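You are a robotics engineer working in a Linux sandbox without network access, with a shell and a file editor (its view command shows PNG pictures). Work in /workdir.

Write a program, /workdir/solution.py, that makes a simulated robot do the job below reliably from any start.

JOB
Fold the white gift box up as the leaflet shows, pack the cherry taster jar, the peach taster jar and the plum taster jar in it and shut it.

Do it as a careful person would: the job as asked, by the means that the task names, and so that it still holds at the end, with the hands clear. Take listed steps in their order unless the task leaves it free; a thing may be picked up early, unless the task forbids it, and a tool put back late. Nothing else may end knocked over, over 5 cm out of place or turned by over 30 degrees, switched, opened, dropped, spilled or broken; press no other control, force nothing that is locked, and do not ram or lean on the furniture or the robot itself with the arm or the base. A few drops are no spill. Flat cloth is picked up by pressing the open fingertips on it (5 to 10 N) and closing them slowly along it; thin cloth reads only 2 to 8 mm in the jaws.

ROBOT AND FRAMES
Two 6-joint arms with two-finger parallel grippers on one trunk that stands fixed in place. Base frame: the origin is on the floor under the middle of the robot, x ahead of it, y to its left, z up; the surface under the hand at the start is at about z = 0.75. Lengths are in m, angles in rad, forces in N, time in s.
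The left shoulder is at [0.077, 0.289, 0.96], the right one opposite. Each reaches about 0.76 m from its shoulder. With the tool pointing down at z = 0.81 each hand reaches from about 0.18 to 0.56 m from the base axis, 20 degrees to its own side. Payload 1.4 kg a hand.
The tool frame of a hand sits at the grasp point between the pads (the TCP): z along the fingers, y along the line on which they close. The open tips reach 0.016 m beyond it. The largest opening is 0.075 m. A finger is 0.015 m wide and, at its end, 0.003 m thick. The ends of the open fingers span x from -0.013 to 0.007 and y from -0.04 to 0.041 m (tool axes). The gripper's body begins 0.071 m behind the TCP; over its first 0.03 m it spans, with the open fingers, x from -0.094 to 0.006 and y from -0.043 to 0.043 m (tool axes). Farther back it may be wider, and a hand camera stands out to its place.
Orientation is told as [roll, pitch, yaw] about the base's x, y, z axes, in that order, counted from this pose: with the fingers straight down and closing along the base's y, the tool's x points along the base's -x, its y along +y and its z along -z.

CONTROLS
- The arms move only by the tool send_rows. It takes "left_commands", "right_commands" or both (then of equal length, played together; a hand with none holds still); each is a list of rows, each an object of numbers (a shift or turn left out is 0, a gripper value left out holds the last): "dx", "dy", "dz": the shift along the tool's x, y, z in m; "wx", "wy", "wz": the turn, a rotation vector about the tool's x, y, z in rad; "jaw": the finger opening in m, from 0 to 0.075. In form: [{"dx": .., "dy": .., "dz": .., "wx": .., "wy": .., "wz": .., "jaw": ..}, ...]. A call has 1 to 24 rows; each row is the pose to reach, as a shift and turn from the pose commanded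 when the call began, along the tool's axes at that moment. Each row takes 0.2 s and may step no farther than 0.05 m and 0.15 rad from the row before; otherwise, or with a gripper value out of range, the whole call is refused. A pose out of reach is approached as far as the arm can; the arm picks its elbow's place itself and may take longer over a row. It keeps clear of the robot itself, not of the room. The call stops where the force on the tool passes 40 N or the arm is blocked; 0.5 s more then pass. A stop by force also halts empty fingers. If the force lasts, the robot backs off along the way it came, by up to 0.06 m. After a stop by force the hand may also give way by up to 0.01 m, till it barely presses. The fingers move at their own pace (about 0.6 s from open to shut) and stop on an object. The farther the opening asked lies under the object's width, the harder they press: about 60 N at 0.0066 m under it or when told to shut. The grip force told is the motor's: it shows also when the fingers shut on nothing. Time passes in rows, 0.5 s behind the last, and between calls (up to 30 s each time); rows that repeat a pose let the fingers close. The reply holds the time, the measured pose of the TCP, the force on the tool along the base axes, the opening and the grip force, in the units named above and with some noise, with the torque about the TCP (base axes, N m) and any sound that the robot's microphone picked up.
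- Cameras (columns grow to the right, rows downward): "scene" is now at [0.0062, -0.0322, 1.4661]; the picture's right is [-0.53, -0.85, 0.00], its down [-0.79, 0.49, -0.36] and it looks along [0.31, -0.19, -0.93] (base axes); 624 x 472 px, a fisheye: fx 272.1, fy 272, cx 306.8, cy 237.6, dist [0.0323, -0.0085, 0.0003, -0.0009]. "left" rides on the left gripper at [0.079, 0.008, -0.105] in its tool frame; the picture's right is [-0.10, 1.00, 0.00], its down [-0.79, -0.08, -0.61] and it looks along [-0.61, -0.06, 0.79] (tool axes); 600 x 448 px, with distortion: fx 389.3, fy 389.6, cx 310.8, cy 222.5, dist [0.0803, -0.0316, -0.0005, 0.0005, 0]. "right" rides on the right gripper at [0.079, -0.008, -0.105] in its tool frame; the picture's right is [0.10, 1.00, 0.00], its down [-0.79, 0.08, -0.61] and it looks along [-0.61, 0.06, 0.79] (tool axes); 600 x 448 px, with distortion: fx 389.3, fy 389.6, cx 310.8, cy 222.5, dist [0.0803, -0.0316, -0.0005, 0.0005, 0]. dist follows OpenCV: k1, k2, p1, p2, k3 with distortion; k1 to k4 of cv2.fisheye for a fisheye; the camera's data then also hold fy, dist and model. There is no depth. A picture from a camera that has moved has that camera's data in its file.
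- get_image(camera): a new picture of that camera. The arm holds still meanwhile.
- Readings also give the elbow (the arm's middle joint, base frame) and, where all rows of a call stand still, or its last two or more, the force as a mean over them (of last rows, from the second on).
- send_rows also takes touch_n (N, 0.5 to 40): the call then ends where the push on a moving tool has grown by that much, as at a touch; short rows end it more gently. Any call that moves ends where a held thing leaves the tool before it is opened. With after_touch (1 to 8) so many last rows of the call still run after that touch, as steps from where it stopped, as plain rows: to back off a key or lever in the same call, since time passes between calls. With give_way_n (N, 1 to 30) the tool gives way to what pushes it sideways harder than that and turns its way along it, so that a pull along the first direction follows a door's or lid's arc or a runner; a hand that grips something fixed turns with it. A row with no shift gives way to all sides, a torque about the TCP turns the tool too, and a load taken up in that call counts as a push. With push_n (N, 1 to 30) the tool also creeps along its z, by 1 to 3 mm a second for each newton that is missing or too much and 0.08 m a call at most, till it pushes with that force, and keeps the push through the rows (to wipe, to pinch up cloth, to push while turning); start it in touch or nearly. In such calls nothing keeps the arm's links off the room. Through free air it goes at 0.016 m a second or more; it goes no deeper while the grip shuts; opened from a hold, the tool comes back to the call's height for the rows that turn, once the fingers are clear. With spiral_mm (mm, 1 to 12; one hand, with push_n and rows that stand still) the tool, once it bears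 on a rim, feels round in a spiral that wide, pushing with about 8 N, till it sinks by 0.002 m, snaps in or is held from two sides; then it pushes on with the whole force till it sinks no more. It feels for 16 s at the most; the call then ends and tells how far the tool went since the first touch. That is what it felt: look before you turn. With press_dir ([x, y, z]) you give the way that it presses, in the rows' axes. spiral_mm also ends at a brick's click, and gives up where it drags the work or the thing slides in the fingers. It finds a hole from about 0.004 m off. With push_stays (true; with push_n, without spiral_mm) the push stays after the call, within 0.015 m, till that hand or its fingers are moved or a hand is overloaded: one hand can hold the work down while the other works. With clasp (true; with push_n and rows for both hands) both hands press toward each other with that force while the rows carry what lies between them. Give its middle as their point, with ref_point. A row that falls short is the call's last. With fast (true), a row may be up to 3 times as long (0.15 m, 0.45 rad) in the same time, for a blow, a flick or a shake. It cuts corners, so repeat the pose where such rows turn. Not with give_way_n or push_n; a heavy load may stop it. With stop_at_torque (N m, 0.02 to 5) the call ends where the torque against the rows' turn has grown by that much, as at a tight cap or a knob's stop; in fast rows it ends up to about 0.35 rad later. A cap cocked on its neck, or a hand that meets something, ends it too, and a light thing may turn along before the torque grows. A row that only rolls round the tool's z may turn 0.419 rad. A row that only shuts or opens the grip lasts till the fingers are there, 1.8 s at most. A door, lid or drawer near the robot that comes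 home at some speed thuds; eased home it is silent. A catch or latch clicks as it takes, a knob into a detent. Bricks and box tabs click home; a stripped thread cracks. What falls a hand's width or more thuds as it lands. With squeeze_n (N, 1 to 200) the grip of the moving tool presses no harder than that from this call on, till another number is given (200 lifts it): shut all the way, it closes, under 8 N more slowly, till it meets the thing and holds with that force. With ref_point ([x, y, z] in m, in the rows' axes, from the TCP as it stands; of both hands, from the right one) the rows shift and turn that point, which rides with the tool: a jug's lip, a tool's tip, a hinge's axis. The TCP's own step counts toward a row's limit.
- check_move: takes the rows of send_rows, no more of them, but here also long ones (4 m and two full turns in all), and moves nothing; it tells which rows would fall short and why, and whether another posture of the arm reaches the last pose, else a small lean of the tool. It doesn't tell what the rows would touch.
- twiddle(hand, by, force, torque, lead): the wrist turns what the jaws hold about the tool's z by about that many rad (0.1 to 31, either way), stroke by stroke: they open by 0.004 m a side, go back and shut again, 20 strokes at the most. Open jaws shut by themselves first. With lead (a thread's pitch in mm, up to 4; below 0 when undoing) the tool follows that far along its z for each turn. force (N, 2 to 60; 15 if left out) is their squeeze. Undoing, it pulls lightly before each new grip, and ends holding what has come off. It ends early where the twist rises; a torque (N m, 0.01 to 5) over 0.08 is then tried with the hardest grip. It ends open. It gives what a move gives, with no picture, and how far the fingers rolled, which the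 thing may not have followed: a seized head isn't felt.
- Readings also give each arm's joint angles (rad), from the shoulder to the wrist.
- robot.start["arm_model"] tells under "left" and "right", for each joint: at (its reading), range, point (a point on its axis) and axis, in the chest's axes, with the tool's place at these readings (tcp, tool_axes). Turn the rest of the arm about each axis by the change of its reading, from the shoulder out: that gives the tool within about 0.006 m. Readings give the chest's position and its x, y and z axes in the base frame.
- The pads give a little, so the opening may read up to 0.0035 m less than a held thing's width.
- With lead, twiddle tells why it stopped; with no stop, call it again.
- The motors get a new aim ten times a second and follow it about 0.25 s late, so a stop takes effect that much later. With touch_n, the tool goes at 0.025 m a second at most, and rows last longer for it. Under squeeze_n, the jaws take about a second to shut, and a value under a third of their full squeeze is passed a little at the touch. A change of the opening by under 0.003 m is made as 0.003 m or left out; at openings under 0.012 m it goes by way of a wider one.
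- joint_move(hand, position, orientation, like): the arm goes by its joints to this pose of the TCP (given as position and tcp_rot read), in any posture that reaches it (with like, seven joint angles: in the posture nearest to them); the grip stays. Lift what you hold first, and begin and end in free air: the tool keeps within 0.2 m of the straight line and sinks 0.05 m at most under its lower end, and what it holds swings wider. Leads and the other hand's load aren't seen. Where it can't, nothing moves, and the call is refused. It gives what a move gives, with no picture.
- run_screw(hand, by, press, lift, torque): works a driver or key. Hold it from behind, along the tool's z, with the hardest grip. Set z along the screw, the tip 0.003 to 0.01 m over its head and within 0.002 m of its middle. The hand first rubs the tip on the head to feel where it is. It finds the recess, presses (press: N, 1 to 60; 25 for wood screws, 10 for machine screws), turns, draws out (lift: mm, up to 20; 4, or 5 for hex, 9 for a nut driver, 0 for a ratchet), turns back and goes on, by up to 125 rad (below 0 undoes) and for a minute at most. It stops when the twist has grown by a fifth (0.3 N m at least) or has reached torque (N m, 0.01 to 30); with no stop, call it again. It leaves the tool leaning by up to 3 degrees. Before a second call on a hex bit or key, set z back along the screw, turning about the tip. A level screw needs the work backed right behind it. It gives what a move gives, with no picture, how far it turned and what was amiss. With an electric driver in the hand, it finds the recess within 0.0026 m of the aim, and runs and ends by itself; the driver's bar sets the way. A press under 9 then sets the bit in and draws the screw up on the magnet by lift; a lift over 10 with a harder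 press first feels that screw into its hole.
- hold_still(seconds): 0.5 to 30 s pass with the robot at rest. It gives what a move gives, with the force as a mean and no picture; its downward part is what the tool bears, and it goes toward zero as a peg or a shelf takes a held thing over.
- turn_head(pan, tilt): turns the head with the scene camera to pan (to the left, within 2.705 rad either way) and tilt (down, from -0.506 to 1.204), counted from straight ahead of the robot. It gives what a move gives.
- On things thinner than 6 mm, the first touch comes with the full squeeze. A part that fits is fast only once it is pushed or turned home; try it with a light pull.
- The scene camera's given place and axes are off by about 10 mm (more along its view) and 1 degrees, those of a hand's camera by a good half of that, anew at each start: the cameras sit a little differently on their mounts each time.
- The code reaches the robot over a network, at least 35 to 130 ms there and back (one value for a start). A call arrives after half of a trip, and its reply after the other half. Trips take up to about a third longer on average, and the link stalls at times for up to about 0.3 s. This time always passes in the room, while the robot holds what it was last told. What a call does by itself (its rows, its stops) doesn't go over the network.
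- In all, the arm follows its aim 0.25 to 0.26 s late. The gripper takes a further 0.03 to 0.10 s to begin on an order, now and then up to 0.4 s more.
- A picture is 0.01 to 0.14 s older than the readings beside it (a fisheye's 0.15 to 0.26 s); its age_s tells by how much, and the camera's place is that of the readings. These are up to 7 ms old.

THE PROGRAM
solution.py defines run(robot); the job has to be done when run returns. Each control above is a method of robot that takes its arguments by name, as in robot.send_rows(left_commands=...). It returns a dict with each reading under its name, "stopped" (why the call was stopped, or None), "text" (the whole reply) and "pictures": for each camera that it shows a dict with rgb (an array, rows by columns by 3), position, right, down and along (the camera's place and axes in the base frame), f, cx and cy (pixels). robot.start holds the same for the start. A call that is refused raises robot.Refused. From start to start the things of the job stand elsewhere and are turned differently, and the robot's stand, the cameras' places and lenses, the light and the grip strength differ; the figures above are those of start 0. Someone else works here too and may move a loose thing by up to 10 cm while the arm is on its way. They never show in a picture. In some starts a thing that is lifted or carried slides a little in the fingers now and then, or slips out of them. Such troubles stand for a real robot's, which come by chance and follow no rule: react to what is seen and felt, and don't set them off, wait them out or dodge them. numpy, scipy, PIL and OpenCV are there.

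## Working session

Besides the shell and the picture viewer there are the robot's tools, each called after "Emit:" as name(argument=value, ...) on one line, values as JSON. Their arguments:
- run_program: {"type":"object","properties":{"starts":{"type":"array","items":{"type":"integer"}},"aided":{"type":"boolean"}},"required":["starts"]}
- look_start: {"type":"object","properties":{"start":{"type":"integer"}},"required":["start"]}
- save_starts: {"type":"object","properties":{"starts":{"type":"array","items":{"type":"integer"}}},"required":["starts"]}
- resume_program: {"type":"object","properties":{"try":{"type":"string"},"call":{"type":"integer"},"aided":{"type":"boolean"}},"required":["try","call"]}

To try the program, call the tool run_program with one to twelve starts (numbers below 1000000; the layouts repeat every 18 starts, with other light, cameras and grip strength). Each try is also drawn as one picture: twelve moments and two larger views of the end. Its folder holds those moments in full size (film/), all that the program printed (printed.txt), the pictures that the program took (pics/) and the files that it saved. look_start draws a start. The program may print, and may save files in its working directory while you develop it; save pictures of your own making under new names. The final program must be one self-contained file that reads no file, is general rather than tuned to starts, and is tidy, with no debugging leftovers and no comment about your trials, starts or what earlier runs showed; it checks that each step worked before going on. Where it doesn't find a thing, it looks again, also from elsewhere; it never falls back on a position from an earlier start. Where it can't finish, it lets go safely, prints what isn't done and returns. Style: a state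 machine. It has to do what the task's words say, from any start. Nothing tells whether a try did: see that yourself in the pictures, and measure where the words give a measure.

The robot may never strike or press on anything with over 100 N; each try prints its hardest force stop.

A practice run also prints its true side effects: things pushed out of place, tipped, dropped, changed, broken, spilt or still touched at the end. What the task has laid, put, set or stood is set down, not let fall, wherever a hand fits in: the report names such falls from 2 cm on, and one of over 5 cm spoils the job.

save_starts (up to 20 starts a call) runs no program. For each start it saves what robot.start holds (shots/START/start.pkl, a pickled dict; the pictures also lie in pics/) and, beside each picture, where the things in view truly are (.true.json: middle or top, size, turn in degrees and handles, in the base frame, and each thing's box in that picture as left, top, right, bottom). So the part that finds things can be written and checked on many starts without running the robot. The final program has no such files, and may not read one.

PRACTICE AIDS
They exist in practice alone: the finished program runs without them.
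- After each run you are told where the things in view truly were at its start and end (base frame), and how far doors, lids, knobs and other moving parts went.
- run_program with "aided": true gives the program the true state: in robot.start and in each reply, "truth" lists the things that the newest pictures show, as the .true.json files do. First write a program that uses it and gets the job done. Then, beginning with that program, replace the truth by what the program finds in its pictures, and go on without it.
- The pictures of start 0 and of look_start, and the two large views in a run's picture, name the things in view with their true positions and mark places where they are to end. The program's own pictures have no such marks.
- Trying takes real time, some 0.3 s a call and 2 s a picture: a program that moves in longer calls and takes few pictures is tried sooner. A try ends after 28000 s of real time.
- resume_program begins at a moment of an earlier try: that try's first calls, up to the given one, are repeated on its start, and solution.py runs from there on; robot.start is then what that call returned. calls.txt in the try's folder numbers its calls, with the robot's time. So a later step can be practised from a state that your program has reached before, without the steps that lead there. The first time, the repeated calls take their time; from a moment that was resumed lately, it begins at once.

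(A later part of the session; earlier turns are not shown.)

```bash
cd /workdir; cat src/main.py
```

```text
# ---------------------------------------------------------------- the job, step by step

class Step:
    """A piece of folding: when it is due, how it is done, the angles that it should leave, and seats that suit both arms.

    Its seat has to suit the jobs ahead as well, and a step that latches a tab should end with a click.
    """

    def __init__(self, title, due, job, outcome, seats, tries=5, ahead=lambda box: [], latches=False):
        self.title, self.due, self.job, self.outcome, self.seats = title, due, job, outcome, seats
        self.tries, self.ahead, self.latches = tries, ahead, latches


def side_wall(side, angles):
    return dict(zip([(name, side) for name in ("outer", "top", "inner")], angles))


def latched(side):
    """The angles that a latched side wall holds."""
    return {**side_wall(side, (90, 86, 94)), ("front ear", side): 89.5, ("back ear", side): 89.5, "front": 90, "back": 90}


def rolled(box, side):
    return box["outer", side] > 78 and box["top", side] + box["inner", side] > 155


def eared(box):
    return max(box[name, side] for name in ("front ear", "back ear") for side in (1, -1)) > 40


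SIDES = {1: "right", -1: "left"}
SLOTS = np.array([0, -44, 44]) * MM
FRONT_SEATS = [(0.40, 0.11, 20), (0.39, 0.12, -150)]
BACK_SEATS = [(0.39, 0.05, 25), (0.40, 0.14, -155)]
EAR_SEATS = [(0.385, 0.11, -88)]
ROLL_SEATS = {1: [(0.37, 0.09, -74)], -1: [(0.40, -0.02, -86)]}
LID_SEATS = [(0.395, 0.0, -86), (0.39, 0.05, -122)]
JAR_SEATS = [(0.40, 0.03, -128), (0.40, 0.05, -55)]


def ear_step(wall, side):
    ear = (wall + " ear", side)
    return Step("fold the %s %s in" % (SIDES[side], ear[0]), lambda box: box[ear] < 76 and not rolled(box, side),
                lambda box: ear_job(box, wall, side), {ear: 88}, EAR_SEATS)


def tilt_step(side):
    return Step("raise the %s side wall" % SIDES[side], lambda box: box["outer", side] < 14,
                lambda box: tilt_job(box, side), {("outer", side): 21}, EAR_SEATS)


def roll_step(side):
    return Step("roll the %s side wall over" % SIDES[side], lambda box: not rolled(box, side),
                lambda box: roll_job(box, side), latched(side), ROLL_SEATS[side], tries=8, latches=True)


def wing_step(side):
    return Step("fold the %s wing" % SIDES[side], lambda box: box["lid"] < 40 and box["wing", side] < 52,
                lambda box: wing_job(box, side), {("wing", side): 67}, LID_SEATS)


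def crimp_step(side):
    return Step("crease the %s wing" % SIDES[side], lambda box: box["lid"] < 40 and box["wing", side] < 84,
                lambda box: crimp_wing_job(box, side), {("wing", side): 88}, LID_SEATS)


FOLDING = [
    Step("lift the floor off the table", lambda box: box["front"] < 14 and box["back"] < 5, pry_job, {"back": 8}, FRONT_SEATS, tries=7,
         ahead=lambda box: [raise_front_job(pried(box))]),
    Step("raise the front wall", lambda box: box["front"] < 14, raise_front_job, {"front": 25}, FRONT_SEATS, tries=6),
    Step("raise the back wall", lambda box: box["back"] < 35, raise_back_job, {"back": 48}, BACK_SEATS),
    Step("crease the front wall", lambda box: box["front"] < (60 if eared(box) else 80), crease_front_job,
         {"front": 87, ("front ear", 1): -14, ("front ear", -1): -14}, FRONT_SEATS),
    Step("crease the back wall", lambda box: box["back"] < (55 if eared(box) else 76), crease_back_job,
         {"back": 85, ("back ear", 1): -7, ("back ear", -1): -7}, [(0.45, 0.11, -14), (0.49, 0.06, -155)]),
    *[ear_step(wall, side) for side in SIDES for wall in ("front", "back")],
    *map(tilt_step, SIDES), *map(roll_step, SIDES)]

SHUTTING = [
    *map(wing_step, SIDES),
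    Step("fold the tuck", lambda box: box["lid"] < 40 and box["tuck"] < 28, tuck_job, {"tuck": 39}, LID_SEATS),
    Step("crease the tuck", lambda box: box["lid"] < 40 and box["tuck"] < 58, crimp_tuck_job, {"tuck": 70}, LID_SEATS),
    *map(crimp_step, SIDES),
    Step("shut the lid", lambda box: box["lid"] < 85, shut_job, {"lid": 90, "tuck": 89, ("wing", 1): 89, ("wing", -1): 89}, LID_SEATS)]


class State(Enum):
    SURVEY = auto()
    CALIBRATE = auto()
    INSPECT = auto()
    PLAN = auto()
    RESEAT = auto()
    FOLD = auto()
    SEEK_JAR = auto()
    PICK_JAR = auto()
    PLACE_JAR = auto()
    RECOVER = auto()
    FINISH = auto()
    END = auto()


class Packer(Cell):
    """The state machine: each state is a method that does one thing and names the next state."""

    def __init__(self, robot):
        super().__init__(robot)
        self.calibrated, self.packed, self.clicked, self.counts = False, {}, set(), Counter()
        self.step = self.choice = self.pickup = None
        self.loose, self.others, self.goals = [], [], {}

    def run(self, state=State.SURVEY):
        while state is not State.END:
            state = self.advance(state)
        print("Not done: " + "; ".join(self.left()) if self.left() else "The box is folded, packed and shut.")

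    def advance(self, state):
        try:
            return getattr(self, "on_" + state.name.lower())()
        except (Trouble, self.rig.robot.Refused) as trouble:
            print("%s: %s" % (state.name.lower(), trouble))
            if state is State.FINISH:
                return State.END
            return State.FINISH if self.worn_out(str(trouble), 6) or self.worn_out("troubles", 25) else State.RECOVER

    def due(self, steps):
        """Those of some steps that are still to do; a tab that wasn't heard to click is pressed a few more times."""
        unheard = lambda step: step.latches and step not in self.clicked and self.counts[step] < 4
        untried = lambda step: step in SHUTTING and not self.counts[step]
        return [step for step in steps if step.due(self.box) or unheard(step) or untried(step)]

    def left(self):
        titles = lambda steps: [step.title for step in self.due(steps)]
        return titles(FOLDING) + ["pack the %s jar" % name for name in LIDS if name not in self.packed] + titles(SHUTTING)

    def worn_out(self, what, most):
        self.counts[what] += 1
        return self.counts[what] > most

    def disturbed(self, shapes):
        """Whether some pictures speak against the box's known place; after two alarms in a row the close looks are trusted."""
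        if stays(shapes, self.box) or self.worn_out("alarms", 2):
            del self.counts["alarms"]
        return "alarms" in self.counts

    def on_survey(self):
        self.rig.scene_error = np.zeros(6)
        self.rig.take(self.rig.robot.turn_head(pan=0.15 + 0.25 * (self.counts["surveys"] % 3 - 1) * bool(self.counts["surveys"]), tilt=1.2))
        if self.worn_out("surveys", 5):
            return State.FINISH
        self.box = Box(self.survey_table())
        return State.CALIBRATE

    def on_calibrate(self):
        self.calibrate()
        self.survey_table()
        self.calibrated = True
        return State.PLAN

    def spreads(self, box, wide):
        """How far each crease may be from what is expected of it."""
        spread = {p.name: 18 if wide else 8 if abs(box[p.name]) > 3 else 2.5 for p in PANELS[1:]}
        spread["lid"] = max(spread["lid"], 6 * (box["back"] > 30))
        for step in self.clicked:
            spread.update(dict.fromkeys(step.outcome, 1.5))
        spread.update(dict.fromkeys(self.loose, 55))
        return np.r_[1e-3, list(spread.values())] * DEG

    def overlook(self, expected, spread):
        """The box as the scene camera shows it, if need be with the arms out of the way; else as it is expected."""
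        for anywhere in (False, True):
            if anywhere:
                self.park(*self.upper_first())
            result = locate(self.shapes([]), expected, spread, self.others, anywhere)
            if result.share > 0.45 and result.found.sum() > 25:
                return result.box
        return expected

    def on_inspect(self):
        """Look at the box, from the head and then from new places with the hands, until the pictures agree on its state."""
        expected, lost = self.box.folded({name: angle for step in self.clicked for name, angle in step.outcome.items()}), True
        for attempt in range(6):
            spread = self.spreads(expected, attempt > 2 or self.counts[self.step] > 1)
            if lost:
                self.box = self.overlook(expected, spread)
            shapes = self.glance(self.loose, [self.box] + self.others[:1])
            result = locate(shapes, expected.at(self.box.T), spread, self.others + [self.box], attempt > 1)
            lost = result.share < 0.45
            if not lost:
                self.box = result.box
            if result.share > 0.6 - 0.03 * attempt and (attempt > 1 or all(map(result.shows, self.loose[:1]))):
                for shape in shapes:
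                    shape.teach(self.box)
                self.loose, self.others = [], []
                return State.PLAN
        raise Trouble("the box can't be made out")

    def delivery(self):
        """A free place on the box's floor for the next jar, clear of wings and tuck, and how far aside of it the jar is lowered."""
        taken = np.array([foot[0] for foot in self.packed.values()] + [1.0])
        x = next((x for x in SLOTS if abs(taken - x).min() > 25 * MM), SLOTS[-1])
        neighbour = taken[abs(taken - x).argmin()]
        clearance = (50 + 3 * self.counts["drops", self.wanted]) * MM - abs(x - neighbour)
        return vec(x, -4 * MM, CARD), np.sign(x - neighbour) * np.clip(clearance, 0, 14 * MM)

    def way_to(self, motions, seats, picky=False):
        """The best plan for some motions: where the box is or, if that is poor, on a seat that is much better."""
        job = Job(self, *motions)
        here = job.best()
        if not seats or here.good and not picky:
            return here
        far = job.best([(x, y, yaw * DEG) for x, y, yaw in seats], np.array([0.08, 0.1, 0.45]))
        if far.room < 0.3:
            far = cheapest(far, job.best([(0.4, 0.12, yaw) for yaw in (-2.4, -0.8, 0.8, 2.4)], np.array([0.14, 0.18, 0.9])))
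        here = cheapest(here, job.brought_here(far))
        cheaper = far.cost + 3 < 0.7 * here.cost and far.room > min(here.room, 0.4)
        roomier = far.good and not here.good and far.room > here.room + 0.12
        return far if roomier or cheaper and (picky or not here.good) else here

    def on_plan(self):
        """Find the next piece of work and a way to do it, where the box is or on a better seat."""
        self.wanted, self.step = None, next(iter(self.due(FOLDING + SHUTTING)), None)
        if self.step not in FOLDING and len(self.packed) < len(LIDS):
            self.wanted = next(name for name in LIDS if name not in self.packed)
            title, seats, picky = "pack the %s jar" % self.wanted, JAR_SEATS, False
            if any(arm.laden for arm in self.arms):
                jobs, state = [[Ferry(self.box, None, *self.delivery(), (self.pickup.x[0],) * 2)]], State.PLACE_JAR
            else:
                jobs, state = [[Ferry(self.box, self.jars[self.wanted], *self.delivery())]], State.PICK_JAR
        elif self.step:
            title, seats, picky, state = self.step.title, self.step.seats, self.counts[self.step] > 1, State.FOLD
            jobs = self.step.ahead(self.box) * (self.counts["moves", title] < 5 and not self.counts[self.step]) + [self.step.job(self.box)]
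        else:
            return State.FINISH
        for motions in jobs:
            self.choice = self.way_to(motions, self.goals.get(title, seats) * (self.counts["moves", title] < 9), picky)
            if apart(self.choice.seat, self.box.seat()) > MM:
                self.goals[title] = [place_of(self.choice.seat) / [1, 1, DEG]]
                self.counts["moves", title] += 1
                return State.RESEAT
        self.barred = []
        if self.choice.room < 0:
            raise Trouble("no way to " + title)
        return state

    def on_reseat(self):
        self.wanted = None
        choice = self.plan_move(self.choice.seat)
        if choice is None:
            self.barred, self.goals = self.barred + [self.choice.seat], {}
            return State.PLAN
        if not self.disturbed(self.shapes([self.approach(choice)])):
            self.perform(choice)
        return State.INSPECT

    def on_fold(self):
        step, before, clicks = self.step, self.box, self.rig.clicks
        if self.disturbed(self.shapes([self.approach(self.choice)])):
            return State.INSPECT
        if self.worn_out(step, step.tries):
            return State.FINISH
        self.clicked.discard(step)
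        self.loose, self.others = list(step.outcome), [before] + part_way(before, step.outcome)
        try:
            self.perform(self.choice)
        finally:
            self.box = before.folded(step.outcome)
            if step.latches and self.rig.clicks > clicks:
                self.clicked.add(step)
                self.loose, self.others = [], []
        return State.INSPECT

    def see_jar(self, sight, around, span):
        """Whether a picture shows the wanted jar near a place; then its foot is noted."""
        score, foot = find_jar(sight, self.wanted, self.level_at(around), span)
        if score > 0.18:
            self.jars[self.wanted] = find_jar(sight, self.wanted, self.level_at(foot), 0.04)[1]
        return score > 0.18

    def in_box(self):
        """Count the wanted jar as packed if it was last seen standing in the box."""
        foot = apply(inv(self.box.seat()), self.jars[self.wanted])
        if (abs(foot[:2]) < [0.075, 0.04]).all():
            self.packed[self.wanted] = foot
            del self.jars[self.wanted]
        return self.wanted in self.packed

    def on_seek_jar(self):
        """Look for the wanted jar all over the table, and then from close by at the likely places."""
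        if self.worn_out(("searches", self.wanted), 6):
            return State.FINISH
        self.park(*self.upper_first())
        last, sight = self.jars[self.wanted], self.rig.sight()
        self.see_jar(sight, last, 0.14) or self.see_jar(sight, vec(0.43, -0.03, 0), 0.36)
        for place in (self.jars[self.wanted], self.box.T[:3, 3], last, (last + self.box.T[:3, 3]) / 2):
            arm = self.arms[int(place[1] < 0.1)]
            q = self.clear_postures(arm, place + 0.02 * RANDOM.normal(size=(4000, 3)), (0.25, 0.33))
            if len(q):
                self.travel(arm, min(q, key=lambda q: (arm.tool_at(q) @ arm.mount)[2, 2]), keep_other=False)
                if self.see_jar(self.rig.sight(arm), place, 0.14):
                    self.in_box()
                    return State.INSPECT
        return State.SEEK_JAR

    def on_pick_jar(self):
        choice, planned = self.choice, self.jars[self.wanted]
        arm = self.approach(choice)
        if not self.see_jar(self.rig.sight(arm), planned, 0.06):
            return State.SEEK_JAR
        if self.worn_out(("picks", self.wanted), 8):
            return State.FINISH
        if norm(self.jars[self.wanted] - planned) > 15 * MM:
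            return State.PLAN
        self.pickup = Choice(Job(self, Ferry(self.box, self.jars[self.wanted], None)), choice.arms, choice.x, choice.cost)
        self.perform(self.pickup)
        arm.laden = holds_jar(arm)
        return State.PLAN if arm.laden else State.SEEK_JAR

    def on_place_jar(self):
        arm, slot = self.approach(self.choice), apply(self.box.seat(), self.delivery()[0])
        arm.laden = holds_jar(arm)
        if not arm.laden:
            return State.SEEK_JAR
        if self.disturbed(self.shapes([arm])):
            return State.INSPECT
        self.counts["drops", self.wanted] += 1
        self.perform(self.choice)
        arm.laden, self.jars[self.wanted] = False, slot
        return State.PLAN if self.see_jar(self.rig.sight(arm), slot, 0.05) and self.in_box() else State.SEEK_JAR

    def on_recover(self):
        """Get the hands out of whatever went wrong, and look again."""
        for arm in self.upper_first():
            arm.laden = arm.laden and holds_jar(arm)
            try:
                self.park(arm)
            except Trouble:
                self.back_out(arm, arm.jaw)
        return State.INSPECT if self.calibrated else State.SURVEY

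    def on_finish(self):
        """Put back a jar that is still held, and take the hands away."""
        for arm in self.arms:
            if arm.laden:
                keys = Job(self, Ferry(self.box, self.jars[self.wanted], None)).keys(np.r_[self.pickup.x[:-3], 0, 0, 0])[0][::-1]
                q = arm.solve(on_table(0, 0, 0) @ np.array([key.T for key in keys]))[0]
                self.travel(arm, q[0], keep_other=False)
                for goal, key in zip(q[1:], keys[1:]):
                    self.rig.move(arm, goal, key.jaw, speed=0.05, rest=4)
                arm.laden = False
        self.park(*self.upper_first())
        return State.END


def holds_jar(arm):
    return 33 * MM < arm.gap < 48 * MM


def part_way(box, outcome):
    """States in which a step may leave a side flap that it didn't get home."""
    sides = [name[1] for name in outcome if name[0] == "inner"]
    curls = [(0, 0), (15, 15), (28, 38), (41, 63), (60, 70), (95, 65)]
    return [box.folded(side_wall(side, (outer, *curl))) for side in sides for outer in range(10, 91, 10) for curl in curls]


def run(robot):
    Packer(robot).run()
```

```bash
cd /workdir; cat src/motions.py
```

```text
# ---------------------------------------------------------------- motions of one hand at the box

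LEAN, ROLL = (-1.0, 1.0), (-4.0, 4.0)
TURN = [LEAN, LEAN, ROLL]
HOVER = 7 * MM
READY, HOLD, WORK, LEAVE = 0, 10, 20, 30
WINGS = ("wing", 1), ("wing", -1)


def raised(T, height):
    return shifted(T, height * EZ)


class Motion:
    """A family of ways for a hand: the bounds of its numbers and, for given numbers, its keys, flaws and rooms."""
    laden = False

    def flaws(self, *numbers):
        return []

    def rooms(self, *numbers):
        return []

    def strain(self, *all_keys):
        return []


def inside(names, x, y):
    """How far, in millimetres, a place on the flat blank lies within one of some panels."""
    return -np.min([PANELS[INDEX[name]].beyond(np.array([x, y]) * MM) for name in names], 0) / MM


class Press(Motion):
    """The shut fingertips push a panel down: a lying one on the table, or one whose outer face is up on what bears it."""

    def __init__(self, box, panel, xs, ys, force, lying=True):
        self.now, self.box, self.panel, self.force = box.local(), box.flat(panel if lying else "floor"), panel, force
        self.height, self.narrow = (7 if lying else -4), panel[0] == "top"
        self.bounds = [xs, ys] + TURN

    def keys(self, x, y, *turned):
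        R = tool_turn(*turned)
        T = placed(R, self.box.spot(self.panel, x, y, self.height))
        touch = raised(placed(R, self.now.spot(self.panel, x, y, self.height)), MM)
        above = backed(touch, 35 * MM)
        return [Key(HOLD, above, 0, self.now), Key(HOLD, touch, 0, self.now, rest=int(self.narrow), exact=self.narrow),
                Key(HOLD + 1, T, 0, self.box, self.force, speed=0.06, rest=2), Key(LEAVE, T, 0, None), Key(LEAVE, above, 0, None)]

    def flaws(self, x, y, lean_x, lean_y, roll):
        return [1.5 * lean_x, 1.5 * lean_y] + [5 * lean_x, 3 * lean_y, 4 * np.sin(roll)] * self.narrow

    def strain(self, held, work=()):
        """How the other hand's push tends to spin the box about this hold."""
        return [np.cross(apply(key.T, TIP) - apply(held[2].T, TIP), key.force)[..., 2] / (12 * MM * norm(self.force)) for key in work]


class Drag(Motion):
    """One of two hands that press lightly on the lying card and slide it over the table; they go on by what it lags behind them."""
    LAG = 12 * MM

    def __init__(self, box, stops):
        self.now, self.box, self.stops = box.local(), box.flat(), stops
        self.lying = [p.name for p, corners in zip(PANELS, self.box.corners()) if corners[:, 2].max() < CARD]
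        self.bounds = [(-0.21, 0.21), (-0.1, 0.25)] + TURN * 2

    def keys(self, x, y, *turned):
        start, end = np.array(turned[:3]), np.array(turned[3:])
        tips = [rotate(stop, vec(x, y, HOVER)) + stop[:3, 3] for stop in self.stops]
        length = norm(np.diff(tips, axis=0)).sum(0)[..., None]
        tips.append(tips[-1] + unit(tips[-1] - tips[-2]) * length * (0.12 + self.LAG / (length + self.LAG)))
        poses = [placed(tool_turn(*start + t * (end - start)), tip) for t, tip in zip(np.linspace(0, 1, len(tips)), tips)]
        boxes = [self.box.at(stop) for stop in self.stops + self.stops[-1:]]
        keys = [Key(READY, backed(poses[0], 50 * MM), 0, self.now), Key(HOLD, poses[0], 0, boxes[0], -8 * EZ, speed=0.06, rest=1)]
        for T, box, way in zip(poses[1:], boxes[1:], np.diff(tips, axis=0)):
            keys.append(Key(WORK, T, 0, box, 2 * way / (norm(way)[..., None] + 5 * MM) - 8 * EZ, speed=0.07))
        return keys + [Key(WORK, T, 0, box, -5 * EZ, rest=1), Key(LEAVE, T, 0, box), Key(LEAVE, backed(T, 50 * MM), 0, box)]

    def flaws(self, x, y, *turned):
        return [turned[i] for i in (0, 1, 3, 4)] + [0.5 * (turned[2] - turned[5])]

    def rooms(self, x, y, *turned):
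        return [inside(self.lying, x / MM, y / MM) / 15]

    def strain(self, one, other):
        return [np.minimum(norm(apply(one[1].T, TIP) - apply(other[1].T, TIP)) - 0.21, 0) / 0.03]


class Pry(Motion):
    """A finger's pad pushes against the front wall's cut edge and lifts it by friction, turning the floor about the back crease."""
    JAW, LEAN = 40 * MM, 9 * DEG

    def __init__(self, box, push):
        self.states, self.push = [box.folded({"back": a}).flat("back") for a in (0, 10, 21, 32, 44)], push
        self.bounds = [(-78, 78), (0.02, 0.25), (-1, 1)]

    def keys(self, x, heel, flip):
        R, pad = tool_turn(heel * np.sign(flip), self.LEAN, np.pi * (flip < 0)), vec(0, -np.sign(flip) * self.JAW / 2, TIP[2])
        at = lambda box, beyond: placed(R, box.spot("front", x, -112.4 - beyond, 0) + HOVER * EZ, pad)
        flat, last, touched = self.states[0], self.states[-1], ("front",)
        outside, edge = at(flat, 12), at(flat, 0)
        keys = [Key(WORK, raised(outside, 30 * MM), self.JAW, flat), Key(WORK, outside, self.JAW, flat, -4.5 * EZ, speed=0.06, rest=1),
                Key(WORK, edge, self.JAW, flat, [0, 5, -6], touched, speed=0.04),
                Key(WORK, edge, self.JAW, flat, [0, self.push, -5], touched, speed=0.04)]
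        keys += [Key(WORK, at(box, 0), self.JAW, box, rotate(box.T, [0, self.push, -0.5]), touched, speed=0.04) for box in self.states[1:]]
        return keys + [Key(WORK, at(last, 12), self.JAW, last, speed=0.08)]

    def flaws(self, x, heel, flip):
        return [5 * (heel - 0.1)]

    def rooms(self, x, heel, flip):
        return [(abs(x) - 14) / 7]


class Sweep(Motion):
    """The shut fingertips push on a panel's outer face and turn it about its crease; the long lid they also lead back."""

    def __init__(self, box, crease, start, end, angle, press=1.0, touched=(), early=False):
        self.now, self.box, self.crease, self.press = box.local(), box.flat(), crease, press
        self.early, self.touched = early, (crease,) + touched
        first = max(box[crease] + 5, 25)
        self.states = [self.box.folded({crease: a}) for a in np.linspace(first, angle, int((angle - first) / 36) + 2)]
        self.bounds = start + TURN + end + TURN

    def keys(self, *numbers):
        k = INDEX[self.crease]
        start, end = np.array(numbers[:5]), np.array(numbers[5:])
        keys = self.entry(*start)
        for box, t in zip(self.states, np.linspace(0, 1, len(self.states))):
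            x, y, *turned = np.r_[start[:2] + t * t * (end - start)[:2], start[2:] + t * (end - start)[2:]]
            R, normal, out = tool_turn(*turned), box.frames[k, :3, 2], rotate(box.frames[k], PANELS[k].out)
            wedge = np.clip(-R[..., 2] @ normal, 0, 0.7)[..., None]
            push = PANELS[k].moment / ((vec(x, y, 0) * MM - PANELS[k].pivot) @ PANELS[k].out)[..., None]
            T = placed(R, box.spot(self.crease, x, y, -4))
            stage = HOLD + 1 if self.early and t == 0 else WORK
            keys.append(Key(stage, T, 0, box, push * (normal - wedge * out) * (1 if t else 0.6), self.touched, speed=0.08))
        if self.crease == "back":
            away = [Key(WORK, key.T, 0, key.box, touched=key.touched) for key in keys[-2::-1]]
        else:
            away = [Key(WORK, backed(T, 20 * MM), 0, box, touched=self.touched), Key(WORK, backed(T, 75 * MM), 0, box)]
        return keys + [Key(WORK, T, 0, box, normal * push * self.press, self.touched, rest=5, dwell=12 * (self.press > 1))] + away

    def entry(self, x, y, *turned):
        """The way behind the panel, along the fingers."""
        box, stage = (self.now, READY) if self.early else (self.box, WORK)
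        R = tool_turn(*turned)
        inside = box.spot(self.crease, x, y, -18)
        inside[..., 2] = np.maximum(inside[..., 2], HOVER)
        T = placed(R, inside)
        return [Key(stage, backed(T, 50 * MM), 0, box), Key(stage, backed(T, 20 * MM), 0, box, speed=0.08), Key(stage, T, 0, box, speed=0.08)]

    def flaws(self, *numbers):
        return [0.5 * (a - b) for a, b in zip(numbers[2:5], numbers[7:])]

    def rooms(self, *numbers):
        start, end = np.array(numbers[:2]), np.array(numbers[5:7])
        notch = [(x * np.sign(start[0]) - 14) / 8 for x in (start[0], end[0])] * (self.crease == "front")
        return notch + [inside(self.touched, *start + t * (end - start)) / 4 + 1 * (t > 0) for t in np.linspace(0, 1, 5)]


class Stroke(Motion):
    """The shut fingertips lead an ear round near its end; they begin low down, where its wall yields least, and rise to lift it over the floor."""
    LEVER = 40

    def __init__(self, box, ear, angle):
        self.box, self.ear = box.flat(), ear
        self.states = [self.box.folded({ear: a}) for a in np.linspace(box[ear] + 5, angle, int((angle - box[ear]) / 28) + 2)]
        self.bounds = [(11, 16)] + TURN * 2

    def keys(self, height, *turned):
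        k, start, end = INDEX[self.ear], np.array(turned[:3]), np.array(turned[3:])

        def at(box, t, gap):
            y = np.sign(PANELS[k].outline[0, 1]) * (51.5 + height + np.interp(box[self.ear], (-10, 70), (0, 8)))
            return placed(tool_turn(*start + t * (end - start)), box.spot(self.ear, self.ear[1] * (89.6 + self.LEVER), y, -gap))

        T, touch = at(self.box, 0, 17), dict(touched=(self.ear,), depth=12 * MM, speed=0.07)
        keys = [Key(WORK, backed(T, 60 * MM), 0, self.box), Key(WORK, backed(T, 25 * MM), 0, self.box, **touch), Key(WORK, T, 0, self.box, **touch)]
        for box, t in zip(self.states, np.linspace(0, 1, len(self.states))):
            T, push = at(box, t, 6), box.frames[k, :3, 2] * PANELS[k].moment / (self.LEVER * MM)
            keys.append(Key(WORK, T, 0, box, push * min(0.4 + 3 * t, 1), **touch))
        away = at(box, 1, 10)
        return keys + [Key(WORK, T, 0, box, push, rest=2, **touch), Key(WORK, away, 0, box, **touch), Key(WORK, raised(away, 30 * MM), 0, box, **touch),
                       Key(WORK, raised(away, 65 * MM), 0, box)]

    def flaws(self, height, *turned):
        return [(height - 11) / 3] + [0.4 * (a - b) for a, b in zip(turned[:3], turned[3:])]


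class Pinch(Motion):
    """The fingers take a panel by its faces and lead it through some states of the box.

    Each stop is a state, a force, the point where that acts (None: at the fingers) and how long to stay.
    In a double wall, further panels lie behind the one that is taken.
    """
    OPEN, REACH = 26 * MM, 85 * MM

    def __init__(self, box, panels, xs, ys, ways, stops, holds=False, behind=()):
        self.now, self.panels, self.stops, self.holds, self.behind = box.local(), panels, stops, holds, behind
        self.bounds = [xs, ys, ways, (-1, 1)]

    def keys(self, x, y, way, flip):
        along, across = vec(np.cos(way), np.sin(way), 0), vec(0, 0, np.sign(flip))
        grip = pose(np.stack([np.cross(across, along), across, along], -1), vec(x, y, 4.7 if self.behind else 1.5) * MM)
        at = lambda box: box.frames[INDEX[self.panels[0]]] @ grip
        held = dict(touched=self.panels + self.behind, depth=self.REACH)
        T, stage = at(self.now), HOLD if self.holds else WORK
        keys = [Key(stage, backed(T, 65 * MM), self.OPEN, self.now), Key(stage, T, self.OPEN, self.now, speed=0.08, rest=1),
                Key(stage, T, 0, self.now, **held, rest=5, squeeze_n=40)]
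        for box, force, point, dwell in self.stops:
            T = at(box)
            torque = np.zeros(3) if point is None else np.cross(point - apply(T, TIP), force)
            keys.append(Key(stage, T, 0, box, force, **held, torque=torque, speed=0.12, dwell=dwell))
        keys += [Key(LEAVE, T, 0, None, **held, speed=0.12)] * self.holds
        return keys + [Key(LEAVE, T, self.OPEN, None, rest=2), Key(LEAVE, backed(T, 65 * MM), self.OPEN, None)]

    def flaws(self, x, y, way, flip):
        return [0.5 * (way - np.mean(self.bounds[2]))]

    def rooms(self, x, y, way, flip):
        return [inside(self.panels, x + d * np.cos(way), y + d * np.sin(way)) / 5 for d in (-8, 12)] + [(abs(x) - 14) / 7] * ("front" in self.panels)


class Roll(Motion):
    """One finger raises a side flap and rolls it over; the other comes down outside it, and the two work its tab into the slot."""
    # Outer wall, wall top and inner wall; the opening; the push along the flap's normal and downward.
    WAY = [((60, 10, 10), 14 * MM, 2.0, 0), ((88, 13, 13), 45 * MM, 2.2, 0), ((90, 30, 22), WIDE, 4.0, 0), ((90, 48, 32), WIDE, 3.5, 1),
           ((90, 60, 45), WIDE, 0, 4.5), ((90, 68, 52), 46 * MM, 0, 4.5), ((90, 80, 65), 30 * MM, 0, 4)]

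    def __init__(self, box, side):
        self.box, self.side = box.flat(), side
        self.flap = [(name, side) for name in ("outer", "top", "inner")]
        self.ears = {(name, side): 90 for name in ("front ear", "back ear")}
        self.touch = dict(touched=self.flap + list(self.ears), speed=0.06, persist=3)
        self.deep = dict(self.touch, depth=85 * MM)
        self.curl = sum(box[name] for name in self.flap)
        self.states = [self.state(step[0]) for step in self.WAY]
        self.pushed, self.jammed, self.shut = map(self.state, [(78, 50, 60), (90, 95, 63), (90, 80, 100)])
        self.bounds = [(-25, 25), (-0.2, 0.7), (-0.9, 0.9), (-0.8, 0.8), (-1, 1)]

    def state(self, angles):
        return self.box.folded({**dict(zip(self.flap, angles)), **self.ears})

    def keys(self, y, lean, first, last, flip):
        s = self.side
        turned = lambda lean, t: turn(vec(0, s * lean, 0)) @ tool_turn(0, first + t * (last - first), np.sign(flip) * np.pi / 2)
        pad = lambda jaw: vec(0, s * np.sign(flip) * jaw / 2, TIP[2])

        def on_flap(box, jaw, t, gap):
            angle = max(sum(box[name] for name in self.flap), 105) * DEG
            along, normal = vec(s * np.cos(angle), 0, np.sin(angle)), vec(-s * np.sin(angle), 0, np.cos(angle))
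            tip = box.spot(self.flap[2], s * 221, y, 0) - 19 * MM * along - gap * MM * normal
            return placed(turned(lean * (1 - t), t), tip, pad(jaw)), normal

        def behind_wall(box, lean, gap):
            return placed(turned(lean, 1), box.spot(self.flap[0], s * 148, y, -gap), -pad(62 * MM) + 2 * TIP)

        T, keys, begin = placed(turned(0, 1), vec(s * 90, y, 13) * MM), [], len(self.WAY)
        if self.curl < 85:
            jaw, begin = self.WAY[0][1], 0
            start = on_flap(self.box, jaw, 0, 22)[0]
            keys = [Key(WORK, raised(start, 45 * MM), jaw, self.box), Key(WORK, start, jaw, self.box),
                    Key(WORK, on_flap(self.box, jaw, 0, 5)[0], jaw, self.box, **self.touch)]
        elif self.curl < 245:
            start, begin = behind_wall(self.box, 0.65, 9), 5
            keys = [Key(WORK, backed(start, 50 * MM), 62 * MM, self.box), Key(WORK, start, 62 * MM, self.box, **self.touch),
                    Key(WORK, behind_wall(self.pushed, 0.35, 0), 62 * MM, self.pushed, -2 * s * EX, **self.touch)]
        for i, (box, (_, jaw, push, down)) in list(enumerate(zip(self.states, self.WAY)))[begin:]:
            pushed, normal = on_flap(box, jaw, min(i / 4, 1), 3 * (i < 4))
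            keys.append(Key(WORK, pushed, jaw, box, push * normal - down * EZ, **(self.touch if i < 4 else self.deep)))
        clear = Key(WORK, backed(T, 85 * MM), 24 * MM, self.shut)
        if keys:
            keys.append(Key(WORK, shifted(T, -s * 9 * MM * EX), 30 * MM, self.jammed, -6 * EZ, **self.deep, rest=3))
        return (keys or [clear, Key(WORK, T, 24 * MM, self.shut, **self.deep)]) + self.clinch(T) + [clear]

    def clinch(self, T):
        """Squeeze the tab over its slot, hold it there lightly so that it can sink, and rub the inner wall down."""
        key = lambda T, jaw, down, rest, **more: Key(WORK, T, jaw * MM, self.shut, -down * EZ, **self.deep, rest=rest, **more)
        tilted, couple = placed(turn(-self.side * 3 * DEG * EY) @ T[..., :3, :3], apply(T, TIP)), -self.side * 0.3 * EY
        high = raised(T, 8 * MM)
        rub = [key(high, 20, 0, 1), key(high, 9, 0, 5), key(T, 9, 8, 2)]
        return [key(T, 0, 1, 9, squeeze_n=30), key(raised(tilted, 6 * MM), 13, 0, 4, torque=couple),
                key(tilted, 13, 3.5, 3, torque=couple)] + 3 * rub + [key(T, 24, 0, 1)]

    def flaws(self, y, lean, first, last, flip):
        return [y / 15, lean, first - last, last]


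class Ferry(Motion):
    """The fingers take a standing jar from its sides and stand it on the box's floor; either half may be left out.

    The jar is lowered a little aside of its place, clear of its neighbour, and then moved up to it.
    """
    HOLD_AT, PAD = 27 * MM, vec(-3, 0, 3) * MM

    def __init__(self, box, source, target, aside=0, lean=(0, 0.6)):
        self.box, self.source, self.target = box.flat().folded({"lid": min(box["lid"], -5)}), source, target
        self.laden, self.aside = source is None, aside
        self.bounds = [lean, ROLL, (-0.15, 0.15), (0, 0.14), (-1, 1)]

    def keys(self, lean, first, last, tip, flip):
        def grasp(foot, roll, tip=0):
            R = turn(vec(tip, 0, 0)) @ turn(vec(0, 0, roll))
            return placed(R @ tool_turn(lean, 0, 0), foot + rotate(R, self.HOLD_AT * EZ), self.PAD)

        keys, held = [], 2 * JAR_RADIUS
        holding = lambda T, *force, **pace: Key(WORK, T, 0, self.box, *force, gap=held, **pace)
        if self.source is not None:
            T = grasp(self.source, first)
            keys += [Key(WORK, raised(T, 50 * MM), WIDE, self.box), Key(WORK, T, WIDE, self.box, speed=0.08, rest=1, exact=True),
                     holding(T, rest=6, squeeze_n=40), holding(raised(T, 50 * MM), speed=0.08)]
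            for key in keys:
                key.fixed = True
        if self.target is not None:
            T = grasp(self.target, last + np.pi * (flip < 0), tip)
            beside = shifted(T, self.aside * EX)
            keys += [holding(raised(beside, 80 * MM)), holding(raised(beside, 48 * MM), speed=0.08, rest=1, exact=True),
                     holding(raised(beside, 6 * MM), speed=0.04, rest=1, exact=True), holding(raised(T, 4 * MM), speed=0.03, rest=1, exact=True),
                     holding(T, -2.5 * EZ, speed=0.03, rest=2), Key(WORK, T, held + 10 * MM, self.box, speed=0.03, rest=3),
                     Key(WORK, raised(T, 70 * MM), held + 10 * MM, self.box, speed=0.08)]
        return keys

    def flaws(self, lean, first, last, tip, flip):
        return [2 * lean, 8 * last, 10 * tip]


class Crimp(Motion):
    """One finger pushes a half-folded flap of the lid over, the other passes behind the lid, and the two squeeze the crease."""
    # The lid's lean and the flap's angle; the finger's lever; the spare opening; the push.
    TUCK_WAY = [(13, 72, 39, 33, 4), (17, 98, 39, 18, 4.5), (17, 118, 37, 0, 5)]
    WING_WAY = [(7, 88, 27, 25, 3.5), (7, 108, 26, 10, 5), (7, 125, 26, 0, 5), (7, 143, 27, -1, 3)]

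    def __init__(self, box, flap, most=None):
        self.box, self.flap = box.flat(), flap
        self.panel, self.side = PANELS[INDEX[flap]], flap != "tuck" and flap[1]
        self.way = (self.WING_WAY + [(7, most, 28, -1.5, 1.5)] if self.side else self.TUCK_WAY)[int(box[flap] > 75):]
        self.push = vec(-0.85 * self.side, 0.15, -0.25) if self.side else -EZ
        place, lean = ((160, 178), sorted((-0.5 * self.side, -1.5 * self.side))) if self.side else ((-45, 45), (-0.7, 0.7))
        self.bounds = [place, lean, (-0.4, 0.4), (-0.3, 0.3), (-1, 1)]

    def keys(self, place, lean_x, lean_y, roll, flip):
        R = tool_turn(lean_x, lean_y, roll) @ turn(vec(0, 0, np.pi * (flip < 0)))

        def at(box, lever, jaw, gap):
            x, y, _ = np.moveaxis(self.panel.pivot / MM + lever * self.panel.out + np.multiply.outer(place, abs(self.panel.axis)), -1, 0)
            return placed(R, box.spot(self.flap, x, y, -gap), vec(0, -np.sign(flip) * jaw / 2, TIP[2]))

        touch = dict(touched=("lid", self.flap), depth=60 * MM, speed=0.06, squeeze_n=20, persist=3)
        T = at(self.box, self.way[0][2], WIDE, 7)
        keys = [Key(WORK, backed(T, 45 * MM), WIDE, self.box), Key(WORK, T, WIDE, self.box, **touch)]
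        for step in self.way:
            lid, angle, lever, spare, push = step
            box, jaw = self.box.folded({"lid": lid, self.flap: angle}), (lever * np.sin(angle * DEG) + 3.5 + spare) * MM
            T = at(box, lever, jaw, 1)
            keys.append(Key(WORK, T, jaw, box, push * self.push, **touch, rest=3 * (angle > 90), dwell=8 * (step is self.way[-1])))
        box = self.box.folded({self.flap: 0.6 * angle})
        T = at(box, lever, WIDE, 9)
        return keys + [Key(WORK, T, WIDE, box, **touch, rest=2), Key(WORK, backed(T, 55 * MM), WIDE, box)]

    def flaws(self, place, lean_x, lean_y, roll, flip):
        return [(place - np.mean(self.bounds[0])) / np.ptp(self.bounds[0]) * 2, 3 * (lean_x + self.side), 4 * lean_y, 6 * roll]


class Shut(Motion):
    """The fingers squeeze the tuck toward the lid, lead it in behind the front wall and let it go; one of them pushes the lid down."""
    # Lid and tuck; for the fingers on the tuck and on the lid, the distance from the ridge and from the card; the push forward and down.
    WAY = [(13, 88, (41, 1), (4, 22), 0, 3), (18, 108, (41, 1), (22, 9), 0.3, 4.3), (23, 120, (40, 0), (33, 0), 0.5, 4.5),
           (38, 121, (40, 0), (35, 0), 0.5, 4.5), (52, 121, (40, 0), (36, 0), 0.3, 4), (62, 120, (39, 0), (36, 0), 0, 4),
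           (70, 104, (22, 4), (36, 1), 0, 4.5), (78, 96, (8, 20), (36, 1), 0, 6), (90, 90, (3, 24), (36, 1), 0, 11)]

    def __init__(self, box):
        self.box, self.tucked = box.flat(), box["lid"] > 58 and box["lid"] + box["tuck"] > 160
        self.bounds = [(-40, 40), (-0.9, 0.9), (-0.9, 0.9), (-1, 1)]

    def keys(self, x, first_lean, last_lean, flip):
        def at(box, front, back, t):
            behind = box.spot("lid", x, 211.4 - back[0], -back[1])
            across = box.spot("tuck", x, 211.4 + front[0], -front[1]) - behind
            jaw, slope = np.minimum(norm(across), WIDE), np.arctan2(-across[..., 2], -across[..., 1])
            R = turn(vec(slope, 0, 0)) @ tool_turn(first_lean + t * (last_lean - first_lean), 0, 0) @ turn(vec(0, 0, np.pi * (flip < 0)))
            return placed(R, behind + across / 2), jaw

        def state(lid, tuck):
            wings = {("wing", s): max(self.box["wing", s], min(45 + lid, 88)) for s in (1, -1)}
            return self.box.folded({"lid": max(lid, self.box["lid"]), "tuck": tuck, **wings})

        touch = dict(touched=("lid", "tuck"), depth=45 * MM, speed=0.06, squeeze_n=25, persist=3)
        T, jaw = at(self.box, (0, 20), (36, 8), 1) if self.tucked else at(self.box, (40, 7), (-18, 30), 0)
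        keys = [Key(WORK, backed(T, 45 * MM), jaw, self.box), Key(WORK, T, jaw, self.box, **touch)]
        for i, (lid, tuck, front, back, ahead, down) in list(enumerate(self.WAY))[7 * self.tucked:]:
            box = state(lid, tuck)
            T, jaw = at(box, front, back, min(i / 5, 1))
            keys.append(Key(WORK, T, jaw, box, vec(0, -ahead, -down), **touch, rest=3 * (i in (1, 2, 5)), dwell=15 * (lid == 90)))
        return keys + [Key(WORK, raised(T, 4 * MM), jaw, box, **touch), Key(WORK, raised(T, 60 * MM), jaw, box)]

    def flaws(self, x, first_lean, last_lean, flip):
        return [x / 20, 2 * first_lean, 2 * last_lean, 2 * (first_lean - last_lean)]
```

```bash
cd /workdir; cat src/trace.py; sed -n 35,80p src/dbg.py; awk 'length>130 {print FILENAME": "FNR": "length}' src/{head,kin,cam,geo,track,look,find,plan,rig,step,motions,jobs,cal,cell,main}.py
```

```text
import traceback
CPU = time.process_time
_locate, _stays, ME, _print = locate, stays, [], print


def print(*a, **k):
    with open('log.txt', 'a') as f:
        _print(*a, file=f)


def locate(shapes, expected, spread, others=(), anywhere=False):
    t, c = CPU(), ME[0]
    r = _locate(shapes, expected, spread, others, anywhere)
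    c.keep('look', shapes, expected=(expected.T, expected.angles), spread=spread, others=[b.angles for b in others], lost=anywhere, got=(r.box.T, r.box.angles))
    state_text(c.rig.reply)
    s = ''
    if 'box' in TRUE:
        tb = true_box(); d = (r.box.angles - tb.angles) / DEG
        s = 'ERR %.0f %.0f y%.1f ' % (*(r.box.T[:2, 3] - tb.T[:2, 3]) * 1000, wrap(heading(r.box.T) - heading(tb.T)) / DEG) + ' '.join('%s%+d' % (short(p.name), v) for p, v in zip(PANELS, d) if abs(v) > 4)
    c.say('look%d sh%.2f' % (len(shapes), r.share), box_text(r.box), s, 'cpu %.0f' % (CPU() - t))
    return r


def stays(shapes, box):
    r, c = _stays(shapes, box), ME[0]
    if not r:
        c.say('ALARM', box_text(box).split('box')[1], '| true', state_text(c.rig.reply))
        c.keep('moved', shapes, expected=(box.T, box.angles))
    return r


class Traced(Packer):
    LIMIT = 2700
    STOP = None
    crashes = 0

    def __init__(self, robot):
        Packer.__init__(self, robot)
        ME[:] = [self]
        rig = self.rig
        def take(reply):
            Rig.take(rig, reply)
            extra = [l for l in reply['text'].split('\n') if l and not l.startswith(('stops so', 'left_', 'right_', 'clock', 'chest', 'head', 'left joints', 'right joints'))]
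            if extra or reply['stopped']:
                self.say('TEXT n%d' % rig.robot.n, ' '.join(extra)[:420], *(['F', reply['left_ft_force'], reply['right_ft_force']] if reply['stopped'] else []), *([reply['left_joint angles'], reply['right_joint angles']] if 'would meet' in reply['text'] else []))
            return reply
        rig.take = take

    def clock(self):
        return self.rig.reply['clock']

    def say(self, *a):
        print('%d' % self.clock(), *a)

    def run(self, state=State.SURVEY):
        Packer.run(self, state)
        self.say('END', self.left(), state_text(self.rig.reply), 'cpu %d' % CPU())
        _print('END %d' % self.clock(), self.left()[:2], 'troubles', self.counts['troubles'], 'crashes', self.crashes)

    def advance(self, state):
        if self.clock() > self.LIMIT or self.crashes > 2 or (self.STOP and self.STOP(self)):
            return State.END
        if state is State.PLAN:
            checkpoint(self, clicked=[s.title for s in self.clicked])
        self.say('--', state.name, 'n%d' % self.rig.robot.n, (self.step.title if state is State.FOLD else self.wanted if 'JAR' in state.name else ''))
        try:
            return Packer.advance(self, state)
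        except Exception:
            print(traceback.format_exc()); self.crashes += 1
            return State.RECOVER

    def on_calibrate(self):
        r = Packer.on_calibrate(self)
        self.say('cal', box_text(self.box), '|', state_text(self.rig.reply))
        return r

    def on_plan(self):
        t = CPU()
        r = Packer.on_plan(self)
        if r is not State.FINISH:
            ch = self.choice
            self.say('plan %s: %s cost %.0f room %.2f cpu %d' % (self.wanted or self.step.title, ch.arms[0].side[0], ch.cost, ch.room, CPU() - t),
                     '-> (%.2f %.2f %d)' % (*ch.seat[:2, 3], heading(ch.seat) / DEG) if r is State.RESEAT else '')
        return r

    def keep(self, tag, shapes, **more):
        sights = [(dict(s.sight.view.__dict__, rgb=cv2.imencode('.jpg', s.sight.view.rgb, [1, 97])[1]), s.sight.T, zlib.compress((s.sight.hidden > 0).tobytes())) for s in shapes]
        cams = [next(getattr(k, 'side', 'scene') for k, p in self.palettes.items() if p is s.palette) for s in shapes]
        pickle.dump(dict(sights=sights, cams=cams, true=dict(TRUE), table=self.table, **more), open('%s%d.pkl' % (tag, self.rig.robot.n), 'wb'))

    def perform(self, choice):
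        self.say('do', '+'.join(type(m).__name__ for m in choice.job.motions), choice.arms[0].side[0], ' '.join('%.2f' % v if abs(v) < 10 else '%d' % v for v in choice.x))
        rig, seat = self.rig, self.box.seat()
        def noted(motions, **pace):
            r = Rig.move_together(rig, motions, **pace)
            if len(motions) > 1 or 'speed' in pace:
                note(rig, '   .', list(motions)[-1], seat)
            return r
        rig.move_together = noted
        try:
            Packer.perform(self, choice)
        finally:
            del rig.move_together

    def see_jar(self, sight, around, span):
        score, foot = find_jar(sight, self.wanted, self.level_at(around), span)
        r = Packer.see_jar(self, sight, around, span)
        true = [t['centre'] for n, t in TRUE.items() if isinstance(n, str) and self.wanted in n and 'centre' in t]
        self.say('jar %s %.2f' % (self.wanted, score), (self.jars[self.wanted] if r else foot).round(3), 'true', true)
        return r
    s = ' '.join('%s=%d' % (short(k), round(cur[k]['now'])) for k in SHORT.values() if k in cur and abs(cur[k]['now']) > 2.4)
    return s + (' (%d %d y%d t%d)' % (*np.round(np.array(b['centre'][:2]) * 1000), b['yaw'], b['tilt']) if b else '')


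def box_text(box):
    s = ' '.join('%s=%d' % (short(p.name), round(box[p.name])) for p in PANELS[1:] if abs(box[p.name]) > 1.4)
    return s + ' box(%.3f %.3f %.3f y%d t%d)' % (*box.T[:3, 3], round(heading(box.T) / DEG), round(np.arccos(min(box.T[2, 2], 1)) / DEG))


def note(rig, tag, arm=None, B=None):
    r = rig.reply
    s = ''
    if arm is not None:
        Bi = np.eye(4) if B is None else inv(B)
        s = '%s %d,%d,%d F %d,%d,%d g%d' % (arm.side[0], *np.round(apply(Bi @ arm.tool, TIP) * 1000), *np.round(Bi[:3, :3] @ arm.push()), round(arm.gap * 1000))
        s += ' ft%d/%d' % (norm(np.array(r['left_ft_force'])), norm(np.array(r['right_ft_force'])))
    print('%d %s %s | %s' % (r['clock'], tag, s, state_text(r)))


VERBOSE = True
import pickle, base64, zlib, time


class Counted:
    def __init__(self, robot, start=None, n=0):
        self.robot, self.n, self.start, self.Refused = robot, n, start or robot.start, robot.Refused

    def __getattr__(self, name):
        f = getattr(self.robot, name)
        def call(**k):
            self.n += 1
            r = f(**k)
            truth(r)
            return r
        return call


def checkpoint(c, **more):
    start = {k: v for k, v in c.rig.robot.start.items() if k in ('arm_model', 'chest axes', 'chest position') or k.startswith(('left_', 'right_'))}
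    start['pictures'] = {k: dict(v, rgb=np.zeros(v['rgb'].shape[:2]+(0,), np.uint8)) for k, v in c.rig.robot.start['pictures'].items()}
    d = dict(start=start, n=c.rig.robot.n, arms=[(a.error, a.aim, a.jaw, a.reading, a.gap) for a in c.arms], scene=c.rig.scene_error, box=(c.box.T, c.box.angles),
             things=[(s.seat, s.half, s.top, s.radius) for s in c.things], table=c.table, jars=c.jars, true=dict(TRUE), more=more, packed=getattr(c, 'packed', {}),
             palettes=[zlib.compress(p.counts.tobytes()) for p in c.palettes.values()])
    pickle.dump(d, open('cp%d.pkl' % d['n'], 'wb'))


src/geo.py: 101: 149
src/geo.py: 119: 139
src/track.py: 48: 134
src/track.py: 67: 133
src/look.py: 76: 139
src/look.py: 104: 142
src/look.py: 139: 132
src/find.py: 81: 141
src/find.py: 90: 131
src/find.py: 107: 136
src/plan.py: 103: 133
src/plan.py: 130: 138
src/plan.py: 170: 139
src/rig.py: 110: 139
src/step.py: 61: 138
src/motions.py: 56: 134
src/motions.py: 60: 132
src/motions.py: 91: 132
src/motions.py: 103: 135
src/motions.py: 106: 139
src/motions.py: 151: 142
src/motions.py: 163: 147
src/motions.py: 179: 148
src/motions.py: 184: 152
src/motions.py: 222: 149
src/motions.py: 226: 131
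src/motions.py: 228: 136
src/motions.py: 319: 145
src/motions.py: 346: 137
src/motions.py: 356: 131
src/motions.py: 366: 135
src/motions.py: 367: 137
src/motions.py: 381: 137
src/jobs.py: 29: 143
src/jobs.py: 75: 143
src/jobs.py: 82: 135
src/cell.py: 17: 142
src/cell.py: 36: 137
src/cell.py: 166: 136
src/main.py: 70: 135
src/main.py: 86: 135
src/main.py: 149: 140
src/main.py: 200: 132
src/main.py: 233: 139
```

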